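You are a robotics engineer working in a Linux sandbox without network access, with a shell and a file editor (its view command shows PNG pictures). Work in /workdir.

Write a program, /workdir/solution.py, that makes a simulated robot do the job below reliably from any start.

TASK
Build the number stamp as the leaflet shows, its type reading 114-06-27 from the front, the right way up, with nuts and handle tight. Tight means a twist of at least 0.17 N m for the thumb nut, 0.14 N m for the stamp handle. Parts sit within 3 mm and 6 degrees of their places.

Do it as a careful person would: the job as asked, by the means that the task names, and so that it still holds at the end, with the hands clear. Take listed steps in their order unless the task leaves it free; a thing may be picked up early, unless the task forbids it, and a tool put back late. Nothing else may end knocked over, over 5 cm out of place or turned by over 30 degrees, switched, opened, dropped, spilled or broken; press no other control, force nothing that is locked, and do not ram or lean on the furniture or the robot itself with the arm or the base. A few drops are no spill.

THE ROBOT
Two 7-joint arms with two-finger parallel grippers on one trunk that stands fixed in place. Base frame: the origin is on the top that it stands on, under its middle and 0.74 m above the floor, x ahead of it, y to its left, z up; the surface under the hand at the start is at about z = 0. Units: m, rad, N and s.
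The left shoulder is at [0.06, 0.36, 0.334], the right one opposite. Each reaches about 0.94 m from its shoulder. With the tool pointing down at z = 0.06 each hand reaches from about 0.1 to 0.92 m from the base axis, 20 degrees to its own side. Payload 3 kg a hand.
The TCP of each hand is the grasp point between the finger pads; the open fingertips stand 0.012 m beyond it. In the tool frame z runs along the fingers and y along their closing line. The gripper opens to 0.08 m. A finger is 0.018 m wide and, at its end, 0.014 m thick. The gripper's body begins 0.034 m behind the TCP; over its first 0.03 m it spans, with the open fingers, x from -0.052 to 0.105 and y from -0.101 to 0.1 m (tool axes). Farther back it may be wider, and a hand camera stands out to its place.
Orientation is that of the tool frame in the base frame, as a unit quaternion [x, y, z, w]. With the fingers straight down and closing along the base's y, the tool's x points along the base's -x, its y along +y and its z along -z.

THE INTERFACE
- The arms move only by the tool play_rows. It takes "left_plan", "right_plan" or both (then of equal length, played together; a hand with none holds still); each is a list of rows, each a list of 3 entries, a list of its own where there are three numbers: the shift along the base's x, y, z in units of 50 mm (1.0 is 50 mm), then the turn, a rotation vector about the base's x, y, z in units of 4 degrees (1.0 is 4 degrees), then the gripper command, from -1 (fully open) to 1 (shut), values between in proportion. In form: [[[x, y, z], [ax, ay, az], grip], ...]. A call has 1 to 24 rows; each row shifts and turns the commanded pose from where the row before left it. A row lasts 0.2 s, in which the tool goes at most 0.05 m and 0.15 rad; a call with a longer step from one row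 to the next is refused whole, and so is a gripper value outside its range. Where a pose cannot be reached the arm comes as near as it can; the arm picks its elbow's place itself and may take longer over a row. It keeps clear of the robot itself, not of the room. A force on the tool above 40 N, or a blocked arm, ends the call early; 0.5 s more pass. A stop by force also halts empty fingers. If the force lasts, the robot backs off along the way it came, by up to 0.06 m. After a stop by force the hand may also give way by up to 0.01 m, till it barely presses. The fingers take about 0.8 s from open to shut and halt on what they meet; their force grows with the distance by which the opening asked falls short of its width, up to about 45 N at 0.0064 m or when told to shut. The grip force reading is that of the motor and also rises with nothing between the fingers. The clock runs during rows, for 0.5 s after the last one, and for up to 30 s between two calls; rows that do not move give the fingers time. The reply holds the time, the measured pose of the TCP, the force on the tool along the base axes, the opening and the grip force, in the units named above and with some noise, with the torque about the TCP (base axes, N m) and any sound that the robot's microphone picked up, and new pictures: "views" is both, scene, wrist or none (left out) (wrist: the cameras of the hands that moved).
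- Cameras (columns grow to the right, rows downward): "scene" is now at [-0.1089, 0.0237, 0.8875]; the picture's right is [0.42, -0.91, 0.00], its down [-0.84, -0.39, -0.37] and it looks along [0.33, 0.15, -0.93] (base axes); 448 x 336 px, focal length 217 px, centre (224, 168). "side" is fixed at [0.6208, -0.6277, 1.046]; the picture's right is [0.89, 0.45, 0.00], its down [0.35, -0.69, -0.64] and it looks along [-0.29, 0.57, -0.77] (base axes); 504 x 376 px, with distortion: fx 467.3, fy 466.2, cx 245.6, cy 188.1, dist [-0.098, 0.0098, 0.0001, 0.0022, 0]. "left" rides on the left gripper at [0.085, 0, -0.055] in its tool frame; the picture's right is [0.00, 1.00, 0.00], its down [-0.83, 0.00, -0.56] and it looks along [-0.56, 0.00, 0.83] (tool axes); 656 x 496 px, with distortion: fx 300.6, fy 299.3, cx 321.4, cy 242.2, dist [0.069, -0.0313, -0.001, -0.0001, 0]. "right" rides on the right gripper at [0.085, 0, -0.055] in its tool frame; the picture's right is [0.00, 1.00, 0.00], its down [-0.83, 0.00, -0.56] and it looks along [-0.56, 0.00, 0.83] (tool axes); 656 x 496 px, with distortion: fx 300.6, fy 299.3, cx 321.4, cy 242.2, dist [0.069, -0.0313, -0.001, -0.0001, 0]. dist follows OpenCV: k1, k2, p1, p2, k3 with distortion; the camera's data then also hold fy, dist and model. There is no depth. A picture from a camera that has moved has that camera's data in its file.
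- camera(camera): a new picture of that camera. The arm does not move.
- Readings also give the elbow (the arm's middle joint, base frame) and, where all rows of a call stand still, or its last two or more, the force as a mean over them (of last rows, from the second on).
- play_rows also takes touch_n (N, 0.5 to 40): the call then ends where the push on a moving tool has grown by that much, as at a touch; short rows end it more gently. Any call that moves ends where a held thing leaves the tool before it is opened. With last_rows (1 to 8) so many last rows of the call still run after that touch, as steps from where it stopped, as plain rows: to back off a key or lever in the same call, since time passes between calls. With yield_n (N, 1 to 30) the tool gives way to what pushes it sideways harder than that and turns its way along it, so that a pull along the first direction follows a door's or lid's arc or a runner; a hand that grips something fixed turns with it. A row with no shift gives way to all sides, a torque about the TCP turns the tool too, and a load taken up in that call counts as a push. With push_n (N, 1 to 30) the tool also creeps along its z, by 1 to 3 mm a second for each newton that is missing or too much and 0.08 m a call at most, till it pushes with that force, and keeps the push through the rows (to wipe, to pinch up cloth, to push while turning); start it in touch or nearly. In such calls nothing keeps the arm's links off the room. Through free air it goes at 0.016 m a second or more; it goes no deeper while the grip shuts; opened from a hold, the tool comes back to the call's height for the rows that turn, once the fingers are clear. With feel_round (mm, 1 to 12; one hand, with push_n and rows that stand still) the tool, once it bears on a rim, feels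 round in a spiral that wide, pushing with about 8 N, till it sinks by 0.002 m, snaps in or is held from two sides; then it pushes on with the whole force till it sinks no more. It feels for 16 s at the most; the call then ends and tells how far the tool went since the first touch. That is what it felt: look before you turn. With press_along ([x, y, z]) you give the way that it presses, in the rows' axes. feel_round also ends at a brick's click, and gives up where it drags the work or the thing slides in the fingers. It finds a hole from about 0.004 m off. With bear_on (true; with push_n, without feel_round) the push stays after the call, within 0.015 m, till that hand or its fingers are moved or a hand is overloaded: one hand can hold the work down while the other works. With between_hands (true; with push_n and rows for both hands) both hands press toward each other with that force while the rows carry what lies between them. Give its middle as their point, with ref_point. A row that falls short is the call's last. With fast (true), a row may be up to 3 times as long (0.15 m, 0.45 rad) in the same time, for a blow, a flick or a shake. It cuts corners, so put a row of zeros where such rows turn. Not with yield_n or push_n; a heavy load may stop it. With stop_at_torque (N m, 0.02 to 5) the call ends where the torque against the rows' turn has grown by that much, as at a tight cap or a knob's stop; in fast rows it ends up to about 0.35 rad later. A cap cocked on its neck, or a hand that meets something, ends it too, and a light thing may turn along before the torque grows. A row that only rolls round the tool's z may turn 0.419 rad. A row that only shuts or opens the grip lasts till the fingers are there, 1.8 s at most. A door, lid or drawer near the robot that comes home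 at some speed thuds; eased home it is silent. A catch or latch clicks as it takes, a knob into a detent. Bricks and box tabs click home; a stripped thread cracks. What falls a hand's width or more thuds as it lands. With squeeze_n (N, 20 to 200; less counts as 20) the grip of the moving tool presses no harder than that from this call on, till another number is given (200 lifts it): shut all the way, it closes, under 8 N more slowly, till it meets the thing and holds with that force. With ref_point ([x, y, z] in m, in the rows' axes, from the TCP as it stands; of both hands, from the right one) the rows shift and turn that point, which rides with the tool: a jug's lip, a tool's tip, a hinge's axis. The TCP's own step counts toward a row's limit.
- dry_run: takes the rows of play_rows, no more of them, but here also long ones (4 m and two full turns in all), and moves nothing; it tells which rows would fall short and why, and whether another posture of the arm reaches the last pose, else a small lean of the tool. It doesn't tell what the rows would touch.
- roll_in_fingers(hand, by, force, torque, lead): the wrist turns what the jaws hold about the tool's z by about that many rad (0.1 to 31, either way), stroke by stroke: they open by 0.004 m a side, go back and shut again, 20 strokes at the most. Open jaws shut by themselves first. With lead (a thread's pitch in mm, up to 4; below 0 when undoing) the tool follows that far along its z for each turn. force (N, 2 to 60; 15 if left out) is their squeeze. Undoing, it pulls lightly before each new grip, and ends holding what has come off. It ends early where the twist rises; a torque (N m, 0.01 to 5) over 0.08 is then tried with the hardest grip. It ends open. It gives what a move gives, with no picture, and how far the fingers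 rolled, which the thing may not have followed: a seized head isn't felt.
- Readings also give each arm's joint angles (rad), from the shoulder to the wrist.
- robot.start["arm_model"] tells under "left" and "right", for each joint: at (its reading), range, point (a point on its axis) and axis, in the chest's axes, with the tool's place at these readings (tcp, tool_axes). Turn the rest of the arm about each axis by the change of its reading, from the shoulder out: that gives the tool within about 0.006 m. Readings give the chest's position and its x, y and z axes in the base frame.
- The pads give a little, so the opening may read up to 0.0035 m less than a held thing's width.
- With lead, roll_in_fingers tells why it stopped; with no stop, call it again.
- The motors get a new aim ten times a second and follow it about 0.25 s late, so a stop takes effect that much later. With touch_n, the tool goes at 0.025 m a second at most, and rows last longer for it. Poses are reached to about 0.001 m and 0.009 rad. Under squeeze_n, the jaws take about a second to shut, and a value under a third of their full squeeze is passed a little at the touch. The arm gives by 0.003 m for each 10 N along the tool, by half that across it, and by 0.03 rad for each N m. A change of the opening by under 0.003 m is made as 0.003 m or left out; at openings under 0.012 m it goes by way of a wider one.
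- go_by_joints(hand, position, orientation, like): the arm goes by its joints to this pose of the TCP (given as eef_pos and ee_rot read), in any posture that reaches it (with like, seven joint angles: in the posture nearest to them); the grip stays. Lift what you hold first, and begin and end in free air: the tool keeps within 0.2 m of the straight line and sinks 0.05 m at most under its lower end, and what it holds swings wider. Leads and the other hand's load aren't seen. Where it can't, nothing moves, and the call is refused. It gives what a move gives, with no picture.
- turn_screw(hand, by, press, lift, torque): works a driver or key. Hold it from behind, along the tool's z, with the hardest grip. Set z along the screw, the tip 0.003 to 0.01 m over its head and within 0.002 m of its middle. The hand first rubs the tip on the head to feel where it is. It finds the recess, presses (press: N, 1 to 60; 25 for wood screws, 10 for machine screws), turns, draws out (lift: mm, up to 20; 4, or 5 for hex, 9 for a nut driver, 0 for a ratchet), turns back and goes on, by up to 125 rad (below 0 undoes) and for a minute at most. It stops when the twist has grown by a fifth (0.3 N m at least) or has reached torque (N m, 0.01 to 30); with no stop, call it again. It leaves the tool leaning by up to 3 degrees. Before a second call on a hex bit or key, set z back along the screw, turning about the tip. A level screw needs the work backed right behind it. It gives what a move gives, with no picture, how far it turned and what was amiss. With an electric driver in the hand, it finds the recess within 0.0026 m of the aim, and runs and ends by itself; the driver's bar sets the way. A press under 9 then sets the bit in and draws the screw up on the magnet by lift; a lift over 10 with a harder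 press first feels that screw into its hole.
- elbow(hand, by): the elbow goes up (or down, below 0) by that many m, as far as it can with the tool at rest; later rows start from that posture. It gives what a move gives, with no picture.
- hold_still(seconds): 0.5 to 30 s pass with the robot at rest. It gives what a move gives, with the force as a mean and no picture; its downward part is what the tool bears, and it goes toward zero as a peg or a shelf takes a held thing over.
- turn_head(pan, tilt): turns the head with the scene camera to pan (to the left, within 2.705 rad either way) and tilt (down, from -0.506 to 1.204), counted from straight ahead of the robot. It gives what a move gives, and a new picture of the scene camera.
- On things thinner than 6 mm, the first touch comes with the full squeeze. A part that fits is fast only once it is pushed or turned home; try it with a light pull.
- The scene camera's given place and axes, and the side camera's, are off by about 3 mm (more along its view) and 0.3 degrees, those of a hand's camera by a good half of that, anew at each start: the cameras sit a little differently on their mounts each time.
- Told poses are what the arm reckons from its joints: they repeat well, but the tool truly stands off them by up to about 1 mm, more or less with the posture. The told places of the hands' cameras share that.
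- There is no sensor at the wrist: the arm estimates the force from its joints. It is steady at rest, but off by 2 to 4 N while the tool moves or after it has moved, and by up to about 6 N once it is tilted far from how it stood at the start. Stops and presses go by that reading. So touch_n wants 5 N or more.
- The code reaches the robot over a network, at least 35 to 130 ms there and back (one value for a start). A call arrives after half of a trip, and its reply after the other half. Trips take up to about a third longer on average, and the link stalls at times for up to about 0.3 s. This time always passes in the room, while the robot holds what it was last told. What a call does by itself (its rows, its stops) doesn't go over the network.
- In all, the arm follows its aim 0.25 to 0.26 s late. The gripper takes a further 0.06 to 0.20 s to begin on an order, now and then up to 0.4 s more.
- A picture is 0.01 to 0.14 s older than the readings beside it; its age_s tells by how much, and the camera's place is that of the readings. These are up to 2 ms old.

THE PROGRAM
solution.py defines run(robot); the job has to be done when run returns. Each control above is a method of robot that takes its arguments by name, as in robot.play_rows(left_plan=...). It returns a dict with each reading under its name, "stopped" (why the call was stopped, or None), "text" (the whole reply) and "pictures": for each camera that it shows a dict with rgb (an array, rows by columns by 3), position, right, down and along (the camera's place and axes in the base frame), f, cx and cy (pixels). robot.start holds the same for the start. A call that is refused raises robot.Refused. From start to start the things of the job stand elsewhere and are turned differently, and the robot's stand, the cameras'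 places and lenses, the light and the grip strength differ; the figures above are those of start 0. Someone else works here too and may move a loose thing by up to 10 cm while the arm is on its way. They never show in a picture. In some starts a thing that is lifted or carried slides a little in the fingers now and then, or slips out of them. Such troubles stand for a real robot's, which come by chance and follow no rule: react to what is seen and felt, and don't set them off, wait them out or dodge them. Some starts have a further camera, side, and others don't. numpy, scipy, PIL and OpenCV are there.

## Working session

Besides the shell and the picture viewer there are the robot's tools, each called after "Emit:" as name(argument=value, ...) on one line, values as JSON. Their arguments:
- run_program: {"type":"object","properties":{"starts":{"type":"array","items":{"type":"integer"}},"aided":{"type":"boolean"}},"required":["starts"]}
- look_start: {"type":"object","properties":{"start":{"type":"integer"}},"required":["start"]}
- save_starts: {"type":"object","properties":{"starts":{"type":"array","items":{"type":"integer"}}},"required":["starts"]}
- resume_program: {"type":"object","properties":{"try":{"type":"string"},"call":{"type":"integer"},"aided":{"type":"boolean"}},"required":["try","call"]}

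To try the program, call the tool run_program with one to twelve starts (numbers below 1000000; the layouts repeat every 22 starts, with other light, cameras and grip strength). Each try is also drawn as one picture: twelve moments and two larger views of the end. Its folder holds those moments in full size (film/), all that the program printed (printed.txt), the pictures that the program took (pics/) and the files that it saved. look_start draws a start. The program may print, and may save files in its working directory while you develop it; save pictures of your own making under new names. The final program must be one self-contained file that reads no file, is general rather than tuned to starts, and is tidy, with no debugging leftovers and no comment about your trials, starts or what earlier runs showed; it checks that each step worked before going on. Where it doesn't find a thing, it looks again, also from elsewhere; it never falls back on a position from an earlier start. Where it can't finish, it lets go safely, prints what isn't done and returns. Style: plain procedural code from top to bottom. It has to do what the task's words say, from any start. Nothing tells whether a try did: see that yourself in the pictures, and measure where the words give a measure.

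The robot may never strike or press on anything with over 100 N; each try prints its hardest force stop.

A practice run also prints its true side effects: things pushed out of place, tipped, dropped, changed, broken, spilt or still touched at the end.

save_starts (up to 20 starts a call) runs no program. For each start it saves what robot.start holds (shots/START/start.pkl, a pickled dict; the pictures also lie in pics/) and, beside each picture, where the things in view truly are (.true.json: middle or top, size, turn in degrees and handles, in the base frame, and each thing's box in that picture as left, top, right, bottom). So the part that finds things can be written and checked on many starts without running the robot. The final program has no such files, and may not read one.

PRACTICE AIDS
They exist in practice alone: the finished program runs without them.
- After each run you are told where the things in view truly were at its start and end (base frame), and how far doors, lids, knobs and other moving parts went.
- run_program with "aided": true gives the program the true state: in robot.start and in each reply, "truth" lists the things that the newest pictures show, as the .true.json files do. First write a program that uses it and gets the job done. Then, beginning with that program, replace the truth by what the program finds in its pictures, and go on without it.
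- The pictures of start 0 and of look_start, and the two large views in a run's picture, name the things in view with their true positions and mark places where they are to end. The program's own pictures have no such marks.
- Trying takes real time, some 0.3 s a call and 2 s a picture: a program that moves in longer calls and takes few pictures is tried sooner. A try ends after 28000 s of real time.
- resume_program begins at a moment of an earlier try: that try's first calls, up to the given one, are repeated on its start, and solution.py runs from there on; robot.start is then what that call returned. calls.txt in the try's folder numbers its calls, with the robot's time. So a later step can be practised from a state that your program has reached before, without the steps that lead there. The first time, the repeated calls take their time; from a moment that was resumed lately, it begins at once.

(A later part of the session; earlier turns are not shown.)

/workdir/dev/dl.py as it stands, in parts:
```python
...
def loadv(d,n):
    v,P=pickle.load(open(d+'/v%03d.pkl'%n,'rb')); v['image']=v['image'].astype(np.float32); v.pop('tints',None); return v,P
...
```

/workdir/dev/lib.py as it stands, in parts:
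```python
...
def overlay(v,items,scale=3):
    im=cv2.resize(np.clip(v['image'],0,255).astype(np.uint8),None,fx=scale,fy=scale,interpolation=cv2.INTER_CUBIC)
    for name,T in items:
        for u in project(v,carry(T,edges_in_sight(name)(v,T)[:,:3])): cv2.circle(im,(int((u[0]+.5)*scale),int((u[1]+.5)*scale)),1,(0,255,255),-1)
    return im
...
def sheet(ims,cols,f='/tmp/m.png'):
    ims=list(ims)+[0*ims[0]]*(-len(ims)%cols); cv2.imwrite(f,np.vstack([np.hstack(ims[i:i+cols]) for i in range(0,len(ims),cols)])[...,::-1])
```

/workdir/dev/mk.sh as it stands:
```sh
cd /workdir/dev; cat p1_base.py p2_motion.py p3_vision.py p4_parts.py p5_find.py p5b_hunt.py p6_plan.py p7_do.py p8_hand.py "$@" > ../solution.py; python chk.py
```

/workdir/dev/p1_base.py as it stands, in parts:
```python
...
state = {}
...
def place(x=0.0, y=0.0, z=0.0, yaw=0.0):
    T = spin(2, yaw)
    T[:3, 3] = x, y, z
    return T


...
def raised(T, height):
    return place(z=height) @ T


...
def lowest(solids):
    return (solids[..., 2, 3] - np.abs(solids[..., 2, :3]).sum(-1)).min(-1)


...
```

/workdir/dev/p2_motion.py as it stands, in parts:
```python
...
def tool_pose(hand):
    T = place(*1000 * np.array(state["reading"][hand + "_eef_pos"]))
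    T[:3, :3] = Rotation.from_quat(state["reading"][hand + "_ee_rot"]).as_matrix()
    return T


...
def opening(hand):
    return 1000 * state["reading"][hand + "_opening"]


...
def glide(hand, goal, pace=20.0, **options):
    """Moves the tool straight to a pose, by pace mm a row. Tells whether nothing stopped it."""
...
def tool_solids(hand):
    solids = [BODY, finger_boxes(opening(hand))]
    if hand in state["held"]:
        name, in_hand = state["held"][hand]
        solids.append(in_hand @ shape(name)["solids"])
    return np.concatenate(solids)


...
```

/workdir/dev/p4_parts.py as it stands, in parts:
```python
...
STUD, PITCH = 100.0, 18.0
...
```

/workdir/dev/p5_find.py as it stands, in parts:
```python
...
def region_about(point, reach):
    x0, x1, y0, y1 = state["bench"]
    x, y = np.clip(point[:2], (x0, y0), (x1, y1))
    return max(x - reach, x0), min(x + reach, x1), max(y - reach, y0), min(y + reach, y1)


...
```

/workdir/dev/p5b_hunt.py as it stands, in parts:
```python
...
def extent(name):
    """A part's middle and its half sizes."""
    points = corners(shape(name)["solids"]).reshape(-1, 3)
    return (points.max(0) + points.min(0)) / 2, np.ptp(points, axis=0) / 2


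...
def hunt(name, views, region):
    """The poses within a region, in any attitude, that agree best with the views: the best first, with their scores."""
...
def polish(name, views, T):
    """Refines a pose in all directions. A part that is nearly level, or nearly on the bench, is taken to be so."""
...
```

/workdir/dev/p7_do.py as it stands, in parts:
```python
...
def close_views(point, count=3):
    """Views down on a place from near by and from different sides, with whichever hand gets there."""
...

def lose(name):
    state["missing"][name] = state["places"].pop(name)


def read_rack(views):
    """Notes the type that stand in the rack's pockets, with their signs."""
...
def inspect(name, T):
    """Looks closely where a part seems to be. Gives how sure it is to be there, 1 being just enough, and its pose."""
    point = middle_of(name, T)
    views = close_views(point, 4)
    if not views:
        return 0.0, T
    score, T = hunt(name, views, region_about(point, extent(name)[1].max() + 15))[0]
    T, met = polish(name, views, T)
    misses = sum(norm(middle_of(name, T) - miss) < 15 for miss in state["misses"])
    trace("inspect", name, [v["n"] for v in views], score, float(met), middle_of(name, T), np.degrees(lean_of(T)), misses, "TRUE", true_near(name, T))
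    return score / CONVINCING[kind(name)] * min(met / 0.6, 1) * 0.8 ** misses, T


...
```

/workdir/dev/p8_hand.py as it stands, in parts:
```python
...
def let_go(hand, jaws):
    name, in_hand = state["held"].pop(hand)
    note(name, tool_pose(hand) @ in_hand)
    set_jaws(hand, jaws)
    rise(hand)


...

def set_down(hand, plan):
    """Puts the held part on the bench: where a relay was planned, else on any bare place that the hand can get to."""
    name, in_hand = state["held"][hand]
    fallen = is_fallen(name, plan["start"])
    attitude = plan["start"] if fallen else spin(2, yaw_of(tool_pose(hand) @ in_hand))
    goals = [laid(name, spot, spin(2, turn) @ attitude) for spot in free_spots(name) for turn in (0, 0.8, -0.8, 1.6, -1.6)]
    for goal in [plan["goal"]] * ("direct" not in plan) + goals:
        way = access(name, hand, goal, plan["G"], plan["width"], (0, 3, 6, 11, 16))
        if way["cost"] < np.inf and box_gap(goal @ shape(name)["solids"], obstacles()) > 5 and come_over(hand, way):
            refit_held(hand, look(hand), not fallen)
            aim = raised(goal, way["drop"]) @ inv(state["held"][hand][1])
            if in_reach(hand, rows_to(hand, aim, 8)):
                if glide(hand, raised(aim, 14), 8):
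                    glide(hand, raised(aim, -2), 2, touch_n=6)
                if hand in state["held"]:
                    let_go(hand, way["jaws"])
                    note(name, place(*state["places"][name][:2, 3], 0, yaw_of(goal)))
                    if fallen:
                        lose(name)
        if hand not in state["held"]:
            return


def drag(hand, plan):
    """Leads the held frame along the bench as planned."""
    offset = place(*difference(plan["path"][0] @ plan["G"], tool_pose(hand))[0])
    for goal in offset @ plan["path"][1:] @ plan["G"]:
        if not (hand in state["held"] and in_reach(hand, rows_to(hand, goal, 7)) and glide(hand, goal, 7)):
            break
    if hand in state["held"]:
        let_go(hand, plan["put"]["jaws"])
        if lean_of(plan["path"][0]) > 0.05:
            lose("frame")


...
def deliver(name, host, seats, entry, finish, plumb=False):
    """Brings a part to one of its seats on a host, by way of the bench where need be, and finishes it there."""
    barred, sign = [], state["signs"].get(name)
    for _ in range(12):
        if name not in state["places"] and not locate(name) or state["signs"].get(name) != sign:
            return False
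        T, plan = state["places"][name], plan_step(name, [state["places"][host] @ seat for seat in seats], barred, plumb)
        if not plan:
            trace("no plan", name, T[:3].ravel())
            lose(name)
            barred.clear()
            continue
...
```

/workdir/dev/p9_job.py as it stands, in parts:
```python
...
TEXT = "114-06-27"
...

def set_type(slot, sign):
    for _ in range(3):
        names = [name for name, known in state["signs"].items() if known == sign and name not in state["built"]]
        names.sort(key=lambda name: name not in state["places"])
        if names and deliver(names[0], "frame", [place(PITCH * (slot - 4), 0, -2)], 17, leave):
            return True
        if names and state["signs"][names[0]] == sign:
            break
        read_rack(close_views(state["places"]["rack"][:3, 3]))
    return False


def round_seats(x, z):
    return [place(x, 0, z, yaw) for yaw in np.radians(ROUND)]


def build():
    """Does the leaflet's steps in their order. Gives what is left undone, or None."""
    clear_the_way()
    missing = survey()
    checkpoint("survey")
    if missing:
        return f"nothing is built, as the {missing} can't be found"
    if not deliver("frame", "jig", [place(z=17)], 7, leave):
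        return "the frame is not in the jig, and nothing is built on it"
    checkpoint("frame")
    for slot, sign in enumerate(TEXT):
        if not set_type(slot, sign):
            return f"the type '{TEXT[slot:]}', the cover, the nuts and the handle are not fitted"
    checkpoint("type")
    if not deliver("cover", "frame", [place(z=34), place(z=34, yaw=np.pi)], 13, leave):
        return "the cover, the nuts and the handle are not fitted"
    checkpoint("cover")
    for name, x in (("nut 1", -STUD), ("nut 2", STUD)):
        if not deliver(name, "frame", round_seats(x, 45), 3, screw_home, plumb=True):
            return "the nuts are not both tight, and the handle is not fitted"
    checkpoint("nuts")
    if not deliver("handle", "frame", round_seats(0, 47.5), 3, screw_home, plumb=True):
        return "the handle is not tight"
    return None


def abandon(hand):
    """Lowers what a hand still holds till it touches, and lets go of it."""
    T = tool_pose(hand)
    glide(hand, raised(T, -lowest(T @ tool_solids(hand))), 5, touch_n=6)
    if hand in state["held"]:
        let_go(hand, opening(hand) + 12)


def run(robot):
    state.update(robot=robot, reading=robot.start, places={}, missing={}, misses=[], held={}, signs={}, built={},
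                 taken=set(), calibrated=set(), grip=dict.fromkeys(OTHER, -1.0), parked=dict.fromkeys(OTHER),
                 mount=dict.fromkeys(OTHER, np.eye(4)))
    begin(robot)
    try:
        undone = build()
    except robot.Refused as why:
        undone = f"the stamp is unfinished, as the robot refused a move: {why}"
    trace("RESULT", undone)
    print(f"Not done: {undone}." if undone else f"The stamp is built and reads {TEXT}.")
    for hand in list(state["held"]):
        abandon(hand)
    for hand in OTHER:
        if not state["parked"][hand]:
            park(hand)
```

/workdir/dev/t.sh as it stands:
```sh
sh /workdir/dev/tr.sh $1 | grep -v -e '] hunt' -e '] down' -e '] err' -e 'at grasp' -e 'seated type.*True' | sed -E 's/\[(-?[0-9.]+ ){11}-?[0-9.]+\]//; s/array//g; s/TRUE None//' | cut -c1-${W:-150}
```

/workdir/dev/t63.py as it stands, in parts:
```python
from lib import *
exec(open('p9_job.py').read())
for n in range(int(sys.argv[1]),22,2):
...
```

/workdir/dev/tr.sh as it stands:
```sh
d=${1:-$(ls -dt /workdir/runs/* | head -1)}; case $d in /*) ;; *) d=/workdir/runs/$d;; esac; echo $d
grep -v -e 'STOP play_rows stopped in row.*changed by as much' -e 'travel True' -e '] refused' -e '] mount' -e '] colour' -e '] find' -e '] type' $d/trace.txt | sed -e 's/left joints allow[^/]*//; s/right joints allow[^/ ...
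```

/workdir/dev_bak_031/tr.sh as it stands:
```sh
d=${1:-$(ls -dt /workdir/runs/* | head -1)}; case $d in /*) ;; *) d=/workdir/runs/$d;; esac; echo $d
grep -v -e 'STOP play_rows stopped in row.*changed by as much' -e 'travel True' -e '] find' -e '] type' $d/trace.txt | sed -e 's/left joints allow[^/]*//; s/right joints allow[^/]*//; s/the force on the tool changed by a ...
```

```bash
cd /workdir/dev && python - <<'EOF'
s=open('p7_do.py').read()
old=s[s.index('    score, T = hunt(name, views, region_about(point, extent(name)[1].max() + 15))[0]'):s.index('    misses = sum(')]
s=s.replace(old,'''    found = hunt(name, views, region_about(point, extent(name)[1].max() + 15))[:2]
    fits = [(score, *polish(name, views, P)) for score, P in found if score >= found[0][0] - 0.2]
    score, T, met = max(fits, key=lambda fitted: fitted[0] + fitted[2])
''')
open('p7_do.py','w').write(s)

s=open('p8_hand.py').read()
s=s.replace('''        if hand not in state["held"]:
            return


def drag''','''        if hand not in state["held"]:
            return
    abandon(hand)


def abandon(hand):
    """Lowers the held part where it is till it touches, and lets go of it."""
    name, T = state["held"][hand][0], tool_pose(hand)
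    glide(hand, raised(T, -lowest(T @ tool_solids(hand))), 5, touch_n=6)
    if hand in state["held"]:
        let_go(hand, opening(hand) + 12)
        lose(name)


def drag''')
s=s.replace('''    barred, sign = [], state["signs"].get(name)
    for _ in range(12):''','''    barred, sign, stuck = [], state["signs"].get(name), 0
    for _ in range(24):''')
s=s.replace('''            lose(name)
            barred.clear()
            continue
''','''            stuck += 1
            if stuck == 3:
                return False
            lose(name)
            barred.clear()
            continue
''')
s=s.replace('''            set_down(hand, plan)
        if hand in state["held"]:
            return False
''','''            set_down(hand, plan)
''')
open('p8_hand.py','w').write(s)

s=open('p9_job.py').read()
a=s.index('def set_type('); b=s.index('def round_seats')
s=s[:a]+'''def fill(slot):
    """Puts one of the loose type that bear the right sign into a slot of the frame. Tells whether it did."""
    names = [name for name, sign in state["signs"].items() if sign == TEXT[slot] and name not in state["built"]]
    names.sort(key=lambda name: name not in state["places"])
    return any(deliver(name, "frame", [place(PITCH * (slot - 4), 0, -2)], 17, leave) for name in names)


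def set_type():
    """Fills the slots from the left, and comes back to those that stay empty. Gives the ones that still are."""
    empty = range(len(TEXT))
    for again in range(3):
        if again and empty:
            read_rack(close_views(state["places"]["rack"][:3, 3]))
        empty = [slot for slot in empty if not fill(slot)]
    return empty


'''+s[b:]
s=s.replace('''    for slot, sign in enumerate(TEXT):
        if not set_type(slot, sign):
            return f"the type '{TEXT[slot:]}', the cover, the nuts and the handle are not fitted"
''','''    empty = set_type()
    if empty:
        return f"the type {' '.join(TEXT[slot] for slot in empty)}, the cover, the nuts and the handle are not fitted"
''')
a=s.index('def abandon('); b=s.index('def run(')
s=s[:a]+s[b:]
open('p9_job.py','w').write(s)
EOF
sh mk.sh p9_job.py dbg.py
```

```text
(no output)
```

Emit:
run_program(starts=[106,107,108,109,110,111,112,113])

```text
start 106: the program ran to its end; ended at 1022 s after 817 calls; force stops 1, the hardest at 122 N; side effects: none; picture: runs/039_start106/film.png
truly, at the start (base frame, m): stamp frame middle [0.208, -0.19, 0.023], turned -90.0 degrees; number type middle [0.299, 0.402, 0.023], turned -104.0 degrees; number type middle [0.341, 0.344, 0.023], turned -104.0 degrees; number type middle [0.221, 0.327, 0.023], turned -104.0 degrees; dash type middle [0.364, 0.433, 0.023], turned -104.0 degrees; number type middle [0.256, 0.461, 0.023], turned -104.0 degrees; number type middle [0.276, 0.313, 0.023], turned -104.0 degrees; dash type middle [0.233, 0.372, 0.023], turned -104.0 degrees; number type middle [0.353, 0.388, 0.023], turned -104.0 degrees; number type middle [0.31, 0.447, 0.023], turned -104.0 degrees; stamp cover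 middle [0.133, -0.086, 0.008], turned -100.0 degrees; thumb nut middle [0.334, -0.012, 0.008], turned -61.0 degrees; thumb nut middle [0.424, -0.036, 0.008], turned -67.0 degrees; stamp handle middle [0.231, -0.381, 0.018], turned -145.0 degrees; stamp leaflet middle [0.581, 0.164, 0.133], turned -84.0 degrees; spare type middle [0.244, 0.416, 0.023], turned -104.0 degrees
truly, at the end (base frame, m): stamp frame middle [0.238, 0.1, 0.04], turned -90.0 degrees; number type middle [0.244, 0.172, 0.033], turned -90.0 degrees; number type middle [0.244, 0.155, 0.033], turned -90.0 degrees; number type middle [0.244, 0.136, 0.033], turned -90.0 degrees; dash type middle [0.245, 0.065, 0.033], turned -90.0 degrees; number type middle [0.245, 0.101, 0.033], turned -90.0 degrees; number type middle [0.245, 0.082, 0.033], turned -90.0 degrees; dash type middle [0.245, 0.118, 0.033], turned -90.0 degrees; number type middle [0.245, 0.047, 0.033], turned -90.0 degrees; number type middle [0.246, 0.029, 0.033], turned -90.0 degrees; stamp cover middle [0.246, 0.1, 0.058], turned -90.0 degrees; thumb nut middle [0.246, 0.0, 0.064], turned 46.0 degrees; thumb nut middle [0.245, 0.2, 0.064], turned 150.0 degrees; stamp handle middle [0.246, 0.1, 0.078], turned -153.0 degrees
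The stamp is built and reads 114-06-27.

start 107: the program ran to its end; ended at 1073 s after 795 calls; force stops 0; side effects: none; picture: runs/039_start107/film.png
truly, at the start (base frame, m): stamp frame middle [0.132, -0.176, 0.023], turned 95.0 degrees; number type middle [0.267, 0.316, 0.023], turned -103.0 degrees; number type middle [0.311, 0.259, 0.023], turned -103.0 degrees; number type middle [0.191, 0.239, 0.023], turned -103.0 degrees; dash type middle [0.332, 0.348, 0.023], turned -103.0 degrees; number type middle [0.223, 0.374, 0.023], turned -103.0 degrees; number type middle [0.246, 0.227, 0.023], turned -103.0 degrees; dash type middle [0.202, 0.284, 0.023], turned -103.0 degrees; number type middle [0.321, 0.304, 0.023], turned -103.0 degrees; number type middle [0.277, 0.361, 0.023], turned -103.0 degrees; stamp cover middle [0.233, -0.267, 0.02], turned 83.0 degrees; thumb nut middle [0.43, -0.15, 0.008], turned 138.0 degrees; thumb nut middle [0.327, -0.177, 0.008], turned 130.0 degrees; stamp handle middle [0.446, -0.232, 0.018], turned -31.0 degrees; stamp leaflet middle [0.586, -0.111, 0.133], turned -92.0 degrees; type rack middle [0.262, 0.294, 0.008], turned -103.0 degrees
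truly, at the end (base frame, m): stamp frame middle [0.238, -0.001, 0.04], turned -90.0 degrees; number type middle [0.244, 0.071, 0.033], turned -90.0 degrees; number type middle [0.244, 0.053, 0.033], turned -90.0 degrees; number type middle [0.244, 0.035, 0.033], turned -90.0 degrees; dash type middle [0.245, -0.037, 0.033], turned -90.0 degrees; number type middle [0.245, -0.001, 0.033], turned -90.0 degrees; number type middle [0.245, -0.019, 0.033], turned -90.0 degrees; dash type middle [0.245, 0.017, 0.033], turned -90.0 degrees; number type middle [0.245, -0.055, 0.033], turned -90.0 degrees; number type middle [0.246, -0.073, 0.033], turned -90.0 degrees; stamp cover middle [0.245, 0.0, 0.058], turned 90.0 degrees; thumb nut middle [0.244, 0.099, 0.064], turned -32.0 degrees; thumb nut middle [0.246, -0.101, 0.064], turned -116.0 degrees; stamp handle middle [0.245, 0.0, 0.078], turned -39.0 degrees
The stamp is built and reads 114-06-27.

start 108: the program ran to its end; ended at 622 s after 434 calls; force stops 0; side effects: none; picture: runs/039_start108/film.png
truly, at the start (base frame, m): stamp frame middle [0.133, -0.09, 0.023], turned -111.0 degrees; number type middle [0.338, 0.383, 0.023], turned -57.0 degrees; number type middle [0.41, 0.375, 0.023], turned -57.0 degrees; number type middle [0.34, 0.276, 0.023], turned -57.0 degrees; dash type middle [0.36, 0.452, 0.023], turned -57.0 degrees; number type middle [0.266, 0.392, 0.023], turned -57.0 degrees; number type middle [0.387, 0.306, 0.023], turned -57.0 degrees; dash type middle [0.315, 0.314, 0.023], turned -57.0 degrees; number type middle [0.385, 0.413, 0.023], turned -57.0 degrees; number type middle [0.313, 0.422, 0.023], turned -57.0 degrees; stamp cover middle [0.46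, -0.259, 0.008], turned 105.0 degrees; thumb nut middle [0.292, 0.07, 0.008], turned -46.0 degrees; thumb nut middle [0.294, -0.003, 0.008], turned 130.0 degrees; stamp handle middle [0.369, -0.133, 0.018], turned -91.0 degrees; stamp leaflet middle [0.588, 0.142, 0.133], turned -92.0 degrees; spare type middle [0.434, 0.336, 0.023], turned -57.0 degrees
truly, at the end (base frame, m): stamp frame middle [0.239, 0.099, 0.04], turned -90.0 degrees; number type middle [0.246, 0.171, 0.033], turned -90.0 degrees; number type middle [0.246, 0.153, 0.033], turned -90.0 degrees; number type middle [0.246, 0.136, 0.033], turned -90.0 degrees; dash type middle [0.245, 0.063, 0.033], turned -90.0 degrees; number type middle [0.245, 0.1, 0.033], turned -90.0 degrees; number type middle [0.246, 0.081, 0.033], turned -90.0 degrees; dash type middle [0.246, 0.117, 0.033], turned -90.0 degrees; number type middle [0.245, 0.046, 0.033], turned -90.0 degrees; number type middle [0.246, 0.027, 0.033], turned -91.0 degrees; stamp cover middle [0.246, 0.099, 0.059], turned -90.0 degrees; thumb nut middle [0.292, 0.07, 0.008], turned -46.0 degrees; thumb nut middle [0.294, -0.003, 0.008], turned 130.0 degrees; stamp handle middle [0.369, -0.133, 0.018], turned -91.0 degrees
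Not done: the nuts are not both tight, and the handle is not fitted.

start 109: the program ran to its end; ended at 1098 s after 834 calls; force stops 0; side effects: none; picture: runs/039_start109/film.png
truly, at the start (base frame, m): stamp frame middle [0.055, -0.168, 0.023], turned 144.0 degrees; number type middle [0.268, 0.325, 0.023], turned -114.0 degrees; number type middle [0.301, 0.26, 0.023], turned -114.0 degrees; number type middle [0.18, 0.263, 0.023], turned -114.0 degrees; dash type middle [0.338, 0.344, 0.023], turned -114.0 degrees; number type middle [0.235, 0.389, 0.023], turned -114.0 degrees; number type middle [0.231, 0.24, 0.023], turned -114.0 degrees; dash type middle [0.198, 0.305, 0.023], turned -114.0 degrees; number type middle [0.319, 0.302, 0.023], turned -114.0 degrees; number type middle [0.287, 0.367, 0.023], turned -114.0 degrees; stamp cover middle [0.257, -0.319, 0.02], turned -99.0 degrees; thumb nut middle [0.219, -0.132, 0.008], turned -164.0 degrees; thumb nut middle [0.279, -0.113, 0.008], turned 166.0 degrees; stamp handle middle [0.334, -0.182, 0.018], turned -4.0 degrees; stamp leaflet middle [0.482, -0.051, 0.133], turned -95.0 degrees; spare type middle [0.217, 0.347, 0.023], turned -114.0 degrees
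truly, at the end (base frame, m): stamp frame middle [0.188, 0.049, 0.04], turned -90.0 degrees; number type middle [0.195, 0.122, 0.033], turned -90.0 degrees; number type middle [0.195, 0.104, 0.033], turned -90.0 degrees; number type middle [0.195, 0.086, 0.033], turned -89.0 degrees; dash type middle [0.196, 0.014, 0.033], turned -90.0 degrees; number type middle [0.195, 0.05, 0.033], turned -89.0 degrees; number type middle [0.195, 0.032, 0.033], turned -89.0 degrees; dash type middle [0.195, 0.068, 0.033], turned -89.0 degrees; number type middle [0.196, -0.004, 0.033], turned -89.0 degrees; number type middle [0.196, -0.022, 0.033], turned -90.0 degrees; stamp cover middle [0.195, 0.049, 0.058], turned 91.0 degrees; thumb nut middle [0.195, 0.149, 0.064], turned -59.0 degrees; thumb nut middle [0.196, -0.051, 0.064], turned -90.0 degrees; stamp handle middle [0.195, 0.049, 0.078], turned -13.0 degrees
The stamp is built and reads 114-06-27.

start 110: the program ran to its end; ended at 1140 s after 1040 calls; force stops 0; side effects: none; picture: runs/039_start110/film.png
truly, at the start (base frame, m): stamp frame middle [0.155, -0.061, 0.023], turned -77.0 degrees; number type middle [0.244, 0.505, 0.023], turned -56.0 degrees; number type middle [0.316, 0.499, 0.023], turned -56.0 degrees; number type middle [0.25, 0.398, 0.023], turned -56.0 degrees; dash type middle [0.264, 0.575, 0.023], turned -56.0 degrees; number type middle [0.172, 0.512, 0.023], turned -56.0 degrees; number type middle [0.296, 0.43, 0.023], turned -56.0 degrees; dash type middle [0.224, 0.436, 0.023], turned -56.0 degrees; number type middle [0.29, 0.537, 0.023], turned -56.0 degrees; number type middle [0.218, 0.543, 0.023], turned -56.0 degrees; stamp cover middle [0.304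, -0.016, 0.018], turned -87.0 degrees; thumb nut middle [0.372, 0.112, 0.008], turned -113.0 degrees; thumb nut middle [0.384, -0.084, 0.008], turned -84.0 degrees; stamp handle middle [0.46, -0.092, 0.018], turned 121.0 degrees; stamp leaflet middle [0.531, 0.226, 0.133], turned -97.0 degrees; spare type middle [0.198, 0.474, 0.023], turned -56.0 degrees
truly, at the end (base frame, m): stamp frame middle [0.238, 0.2, 0.04], turned -90.0 degrees; number type middle [0.244, 0.271, 0.033], turned -91.0 degrees; number type middle [0.244, 0.254, 0.033], turned -89.0 degrees; number type middle [0.244, 0.236, 0.033], turned -89.0 degrees; dash type middle [0.245, 0.163, 0.033], turned -90.0 degrees; number type middle [0.244, 0.199, 0.033], turned -90.0 degrees; number type middle [0.244, 0.181, 0.033], turned -90.0 degrees; dash type middle [0.244, 0.217, 0.033], turned -89.0 degrees; number type middle [0.245, 0.145, 0.033], turned -90.0 degrees; number type middle [0.245, 0.127, 0.033], turned -90.0 degrees; stamp cover middle [0.244, 0.2, 0.058], turned -90.0 degrees; thumb nut middle [0.245, 0.3, 0.064], turned -98.0 degrees; thumb nut middle [0.245, 0.1, 0.064], turned 125.0 degrees; stamp handle middle [0.244, 0.2, 0.078], turned 112.0 degrees
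The stamp is built and reads 114-06-27.

start 111: the program ran to its end; ended at 1124 s after 1030 calls; force stops 0; side effects: none; picture: runs/039_start111/film.png
truly, at the start (base frame, m): stamp frame middle [0.099, -0.117, 0.023], turned -94.0 degrees; number type middle [0.259, 0.531, 0.023], turned -57.0 degrees; number type middle [0.331, 0.523, 0.023], turned -57.0 degrees; number type middle [0.262, 0.423, 0.023], turned -57.0 degrees; dash type middle [0.28, 0.6, 0.023], turned -57.0 degrees; number type middle [0.187, 0.539, 0.023], turned -57.0 degrees; number type middle [0.309, 0.454, 0.023], turned -57.0 degrees; dash type middle [0.237, 0.462, 0.023], turned -57.0 degrees; number type middle [0.306, 0.562, 0.023], turned -57.0 degrees; number type middle [0.233, 0.569, 0.023], turned -57.0 degrees; stamp cover middle [0.272, 0.03, 0.008], turned 26.0 degrees; thumb nut middle [0.366, 0.006, 0.008], turned -91.0 degrees; thumb nut middle [0.427, -0.099, 0.008], turned -114.0 degrees; stamp handle middle [0.26, -0.213, 0.018], turned -8.0 degrees; stamp leaflet middle [0.512, 0.151, 0.133], turned -92.0 degrees; spare type middle [0.212, 0.5, 0.023], turned -57.0 degrees
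truly, at the end (base frame, m): stamp frame middle [0.238, 0.199, 0.04], turned -90.0 degrees; number type middle [0.244, 0.272, 0.033], turned -89.0 degrees; number type middle [0.245, 0.254, 0.033], turned -89.0 degrees; number type middle [0.245, 0.236, 0.033], turned -89.0 degrees; dash type middle [0.245, 0.164, 0.033], turned -89.0 degrees; number type middle [0.245, 0.2, 0.033], turned -89.0 degrees; number type middle [0.245, 0.182, 0.033], turned -89.0 degrees; dash type middle [0.245, 0.217, 0.033], turned -89.0 degrees; number type middle [0.246, 0.146, 0.033], turned -89.0 degrees; number type middle [0.246, 0.128, 0.033], turned -90.0 degrees; stamp cover middle [0.245, 0.2, 0.058], turned 90.0 degrees; thumb nut middle [0.245, 0.299, 0.064], turned -96.0 degrees; thumb nut middle [0.246, 0.099, 0.064], turned 81.0 degrees; stamp handle middle [0.245, 0.2, 0.078], turned -76.0 degrees
The stamp is built and reads 114-06-27.

start 112: the program ran to its end; ended at 1169 s after 868 calls; force stops 0; side effects: none; picture: runs/039_start112/film.png
truly, at the start (base frame, m): stamp frame middle [0.142, -0.084, 0.023], turned -106.0 degrees; number type middle [0.267, 0.413, 0.023], turned -89.0 degrees; number type middle [0.324, 0.369, 0.023], turned -89.0 degrees; number type middle [0.213, 0.32, 0.023], turned -89.0 degrees; dash type middle [0.322, 0.461, 0.023], turned -89.0 degrees; number type middle [0.211, 0.458, 0.023], turned -89.0 degrees; number type middle [0.269, 0.322, 0.023], turned -89.0 degrees; dash type middle [0.212, 0.366, 0.023], turned -89.0 degrees; number type middle [0.323, 0.415, 0.023], turned -89.0 degrees; number type middle [0.266, 0.459, 0.023], turned -89.0 degrees; stamp cover middle [0.294, -0.07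, 0.02], turned -102.0 degrees; thumb nut middle [0.399, -0.074, 0.008], turned -82.0 degrees; thumb nut middle [0.489, -0.128, 0.008], turned -87.0 degrees; stamp handle middle [0.248, -0.327, 0.018], turned 42.0 degrees; stamp leaflet middle [0.559, 0.206, 0.133], turned -100.0 degrees; spare type middle [0.325, 0.323, 0.023], turned -89.0 degrees
truly, at the end (base frame, m): stamp frame middle [0.238, 0.101, 0.04], turned -90.0 degrees; number type middle [0.245, 0.173, 0.033], turned -90.0 degrees; number type middle [0.245, 0.155, 0.033], turned -90.0 degrees; number type middle [0.245, 0.137, 0.033], turned -90.0 degrees; dash type middle [0.245, 0.064, 0.033], turned -90.0 degrees; number type middle [0.245, 0.101, 0.033], turned -90.0 degrees; number type middle [0.245, 0.082, 0.033], turned -90.0 degrees; dash type middle [0.245, 0.119, 0.033], turned 90.0 degrees; number type middle [0.245, 0.046, 0.033], turned -89.0 degrees; number type middle [0.245, 0.028, 0.033], turned -90.0 degrees; stamp cover middle [0.245, 0.1, 0.058], turned -90.0 degrees; thumb nut middle [0.245, 0.201, 0.064], turned 107.0 degrees; thumb nut middle [0.245, 0.001, 0.064], turned 79.0 degrees; stamp handle middle [0.245, 0.1, 0.078], turned 12.0 degrees
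The stamp is built and reads 114-06-27.

start 113: the program ran to its end; ended at 1659 s after 873 calls; force stops 0; side effects: none; picture: runs/039_start113/film.png
truly, at the start (base frame, m): stamp frame middle [0.047, -0.24, 0.023], turned -3.0 degrees; number type middle [0.271, 0.293, 0.023], turned -103.0 degrees; number type middle [0.315, 0.236, 0.023], turned -103.0 degrees; number type middle [0.196, 0.216, 0.023], turned -103.0 degrees; dash type middle [0.336, 0.325, 0.023], turned -103.0 degrees; number type middle [0.227, 0.351, 0.023], turned -103.0 degrees; number type middle [0.25, 0.204, 0.023], turned -103.0 degrees; dash type middle [0.206, 0.261, 0.023], turned -103.0 degrees; number type middle [0.326, 0.28, 0.023], turned -103.0 degrees; number type middle [0.282, 0.338, 0.023], turned -103.0 degrees; stamp cover middle [0.259, -0.261, 0.017], turned 106.0 degrees; thumb nut middle [0.379, -0.067, 0.008], turned -56.0 degrees; thumb nut middle [0.491, -0.163, 0.008], turned 29.0 degrees; stamp handle middle [0.354, -0.451, 0.018], turned -135.0 degrees; stamp leaflet middle [0.56, 0.113, 0.133], turned -102.0 degrees; type rack middle [0.266, 0.271, 0.008], turned -103.0 degrees
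truly, at the end (base frame, m): stamp frame middle [0.239, -0.001, 0.04], turned -90.0 degrees; number type middle [0.246, 0.071, 0.033], turned -90.0 degrees; number type middle [0.245, 0.053, 0.033], turned -90.0 degrees; number type middle [0.245, 0.036, 0.033], turned -90.0 degrees; dash type middle [0.245, -0.036, 0.033], turned -90.0 degrees; number type middle [0.245, -0.001, 0.033], turned -90.0 degrees; number type middle [0.245, -0.019, 0.033], turned -90.0 degrees; dash type middle [0.246, 0.017, 0.033], turned -90.0 degrees; number type middle [0.245, -0.055, 0.033], turned -90.0 degrees; number type middle [0.246, -0.073, 0.033], turned -90.0 degrees; stamp cover middle [0.261, -0.262, 0.015], turned 105.0 degrees; thumb nut middle [0.379, -0.067, 0.008], turned -56.0 degrees; thumb nut middle [0.491, -0.163, 0.008], turned 29.0 degrees; stamp handle middle [0.354, -0.451, 0.018], turned -135.0 degrees
Not done: the cover, the nuts and the handle are not fitted.
```

```bash
cd /workdir/dev && grep -n -B8 -A8 'passed its limit' /workdir/runs/039_start106/trace.txt | sed -E 's/  */ /g' | cut -c1-230; sh t.sh 039_start108 | tail -n +14 | head -40; sh t.sh 039_start113 | sed -n '/CHECKPOINT type/,$p' | head -30
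```

```text
33-[52 78] colour frame 0.4
34-[57 82] at grasp [ 0.18 0.41 -0.1 ] [-0. 0.16 0.39]
35-[69 92] STOP play_rows stopped in row 4 (left hand): the force on the tool changed by as much as was asked; the commanded pose now lies on the row's line, as far along as the tool got
36-[69 93] down [246.1 99.7 43.3] F [-1.1 -0.1 -0.8] M [-0.14, -0.15, 0.09] open 31.9 grip 35.5 | left joints allow a turn about the tool's z of: [3.84, -3.491] / stopped in row 4 (left hand): the force on the tool changed by as m
37-[69 93] err [ 0.19 -0.05 6.99] [-0.08 0.06 -0.02]
38-[77 96] STOP play_rows stopped in row 3 (left hand): the force on the tool changed by as much as was asked; the commanded pose now lies on the row's line, as far along as the tool got
39-[77 98] down [245.4 100. 43. ] F [-0.3 -0.1 -1.2] M [-0.02, -0.12, 0.08] open 31.9 grip 35.7 | left joints allow a turn about the tool's z of: [3.84, -3.491] / stopped in row 3 (left hand): the force on the tool changed by as m
40-[77 98] err [-0.52 0.25 6.73] [ 0.07 -0.14 0.05]
41:[78 98] STOP play_rows stopped in row 5 (left hand): the force on the tool passed its limit at 122 N (the readings are from after the stop); the commanded pose is now the measured one
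42:[78 101] felt [244.5 100.1 36.3] F [ 1.5 -0.7 -1.6] M [0.05, 0.14, 0.07] open 34.7 grip 35.4 | left joints allow a turn about the tool's z of: [3.84, -3.491] / the left tool went since the first touch: [-0.0006, 0.0004, 0.0] / 
43-[78 101] err [-1.42 0.35 0.03]
44-[81 103] colour frame 0.4
45-[81 103] seated frame True [-1.77 -0.1 -0.03] [0.16 0.14 0.13] 0.97
46-[81 103] CHECKPOINT frame
47-[81 103] ===== type 5 1 direct left 2.71 [-1. 0. 0. 0. 0. 1. 0. 0. -0. 0. -1. 31.] 36 36 [300.5 403.19 5. ]
48-[89 114] at grasp [ 0.2 0.5 -0.2] [-0.16 0.02 0.16]
49-[94 121] refused left [ 1.52 -0.09 -1.11 2.6 -2.66 -0.13 0.89] [ 1.72 0.29 -1.1 2.66 -2.47 -0.43 1.57] [373. 150. 164.] [244. 172. 96.]
50-[104 129] STOP play_rows stopped in row 6 (left hand): the force on the tool changed by as much as was asked; the commanded pose now lies on the row's line, as far along as the tool got
[244 305] ===== type 7 6 direct right 1.18  36 30 [386.09 305.84 5.]
[272 337] ===== type 8 - direct left 1.87  36 30 [359.71 451.88 5.]
[303 367] STOP play_rows stopped in row 5 (left hand): it sank and bears again, or is held from two sides; the commanded pose is now the measured one
[303 371] felt [245. 64.7 45.7] F [-0.1 0.6 1.] M [0.08, 0.26, 0.0] open 19.5 grip 30.0 | / the left tool went since the first touch: [-0.0006, 0.0013
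[306 374] ===== type 9 2 direct left 1.66  36 30 [384.91 413.8 5.]
[335 397] STOP play_rows stopped in row 5 (left hand): it sank and bears again, or is held from two sides; the commanded pose is now the measured one
[335 402] felt [245.2 46.6 45.4] F [0.2 1.6 0.6] M [-0.05, -0.03, 0.05] open 19.5 grip 30.2 | / the left tool went since the first touch: [0.0002, 0.0
[338 404] ===== type 4 7 direct left 2.75  36 30 [312.36 421.84 5.]
[366 434] CHECKPOINT type
[366 434] ===== cover None direct right 0.6  46 46 [459.66 -259.73 0.]
[396 467] seated cover True [0.03 -1.98 1.12] [0.12 0.05 0.08] 0.87
[396 467] CHECKPOINT cover
[396 467] no plan nut 1 
[411 529] inspect nut 1 [105, 106, 107, 108] 2.17 0.78 [291.61 69.69 7.5] 0.0 0 
[411 529] no plan nut 1 
[425 588] inspect nut 1 [112, 113, 114, 115] 2.15 0.77 [291.56 69.78 7.5] 0.0 0 
[425 588] no plan nut 1 
[425 588] RESULT the nuts are not both tight, and the handle is not fitted
[427 586] CHECKPOINT type
[427 586] ===== cover None relay 24->0 left 1.53  46 46 [254.82 -259.76 4.52]
[431 591] not sighted cover 0.38 101
[454 648] inspect cover [105, 106, 107, 108] 1.6 0.8 [259.68 -260.25 16.77] 34.71 1 
[454 648] ===== cover None relay 35->0 left 1.72  46 46 [255.53 -261.27 10.6]
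[468 676] bad grip 6.0
[490 727] inspect cover [114, 115, 116, 117] 0.7 0.61 [252.88 -263.45 17.4] 90.39 2 
[504 760] inspect cover [118, 119, 120, 121] 0.7 0.4 [245.85 -268.57 27.63] 15.53 0 
[528 808] inspect cover [129, 130, 131, 132] 0.5 0.29 [297.94 31.84 7.] 0.0 0 
[536 833] inspect cover [133, 134, 135, 136] 0.72 0.52 [215.22 4.12 36.12] 8.94 0 
[549 864] inspect cover [139, 140, 141, 142] 0.47 0.28 [275.08 -14.3 34.23] 9.5 0 
[559 892] inspect cover [143, 144, 145, 146] 0.33 0.2 [319.11 149.34 25.54] 17.29 0 
[567 917] inspect cover [147, 148, 149, 150] 0.49 0.55 [266.23 -37.03 46.02] 63.71 0 
[583 956] inspect cover [153, 154, 155, 156] 0.51 0.19 [346.39 161.26 51.4] 33.51 0 
[600 998] inspect cover [157, 158, 159, 160] 0.49 0.18 [105.03 571.93 19.54] 50.5 0 
[609 1019] inspect cover [161, 162, 163, 164] 0.49 0.41 [243.72 379.79 26.94] 34.53 0 
[624 1061] inspect cover [167, 168, 169, 170] 0.64 0.43 [257.78 -275.77 26.07] 79.59 0 
[636 1099] inspect cover [171, 172, 173, 174] 0.68 0.4 [272.33 -254.62 25.16] 24.93 0 
[663 1151] inspect cover [175, 176, 177, 178] 0.78 0.46 [245.65 -269.46 30.61] 2.92 0 
[682 1196] inspect cover [183, 184, 185, 186] 0.38 0.24 [226.89 -636.25 11.31] 17.65 0 
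[695 1228] inspect cover [189, 190, 191, 192] 0.72 0.39 [214.8 -0.79 36.09] 0.0 0 
[710 1261] inspect cover [193, 194, 195, 196] 0.37 0.32 [158.95 207.92 28.83] 44.55 0 
[718 1283] inspect cover [197, 198, 199, 200] 0.32 0.43 [-45.4 278.36 20.28] 35.27 0 
[732 1324] inspect cover [203, 204, 205, 206] 0.51 0.24 [221.26 375.18 16.97] 76.59 0 
[743 1362] inspect cover [207, 208, 209, 210] 0.38 0.26 [183.34 335.95 22.43] 13.18 0 
[755 1404] inspect cover [211, 212, 213, 214] 0.41 0.48 [-48.06 442.83 17.12] 55.83 0 
[772 1454] inspect cover [217, 218, 219, 220] 0.69 0.58 [251.93 -263.76 15.09] 90.58 2 
[792 1509] inspect cover [223, 224, 225, 226] 0.42 0.23 [-7.03 571.34 19.22] 11.11 0 
[804 1543] inspect cover [227, 228, 229, 230] 0.43 0.48 [-48.84 442.02 17.21] 55.81 0 
[821 1586] inspect cover [233, 234, 235, 236] 0.31 0.19 [275.59 -291.4 28.61] 52.95 0 
```

```bash
cd /workdir/dev && grep -e 'find cover' -e 'find rest' /workdir/runs/039_start113/trace.txt | cut -c1-250; cat > t56.py <<'EOF'
from lib import *
from dl import loadv
d='/workdir/runs/'+sys.argv[1]; name=sys.argv[2]; ims=[]
for n in map(int,sys.argv[3:]):
    v,P=loadv(d,n); state['places']=P
    items=[(k,T) for k,T in {**P,**v['held']}.items() if k==name]
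    im=overlay(v,items,1)[::-1,::-1].copy(); cv2.putText(im,str(n),(5,20),0,.7,(255,255,0),2); ims.append(im[:400])
sheet(ims,2)
EOF
python t56.py 039_start113 cover 101 106 109 110 114 115
```

```text
[35 38] find rest [(array([ 239., -325.,    0.]), np.float32(0.8), 0.61), (array([ 236., -306.,    0.]), np.float32(0.49), 0.31), (array([ 241., -336.,    0.]), np.float32(0.59), 0.29), (array([ 234., -288.,    0.]), np.float32(0.34), 0.25), (array([
[35 38] find cover [(array([ 255., -260.,    5.]), np.float32(0.71), 0.43), (array([ 247., -230.,    5.]), np.float32(0.55), 0.38), (array([ 264., -293.,    4.]), np.float32(0.54), 0.36)]
```

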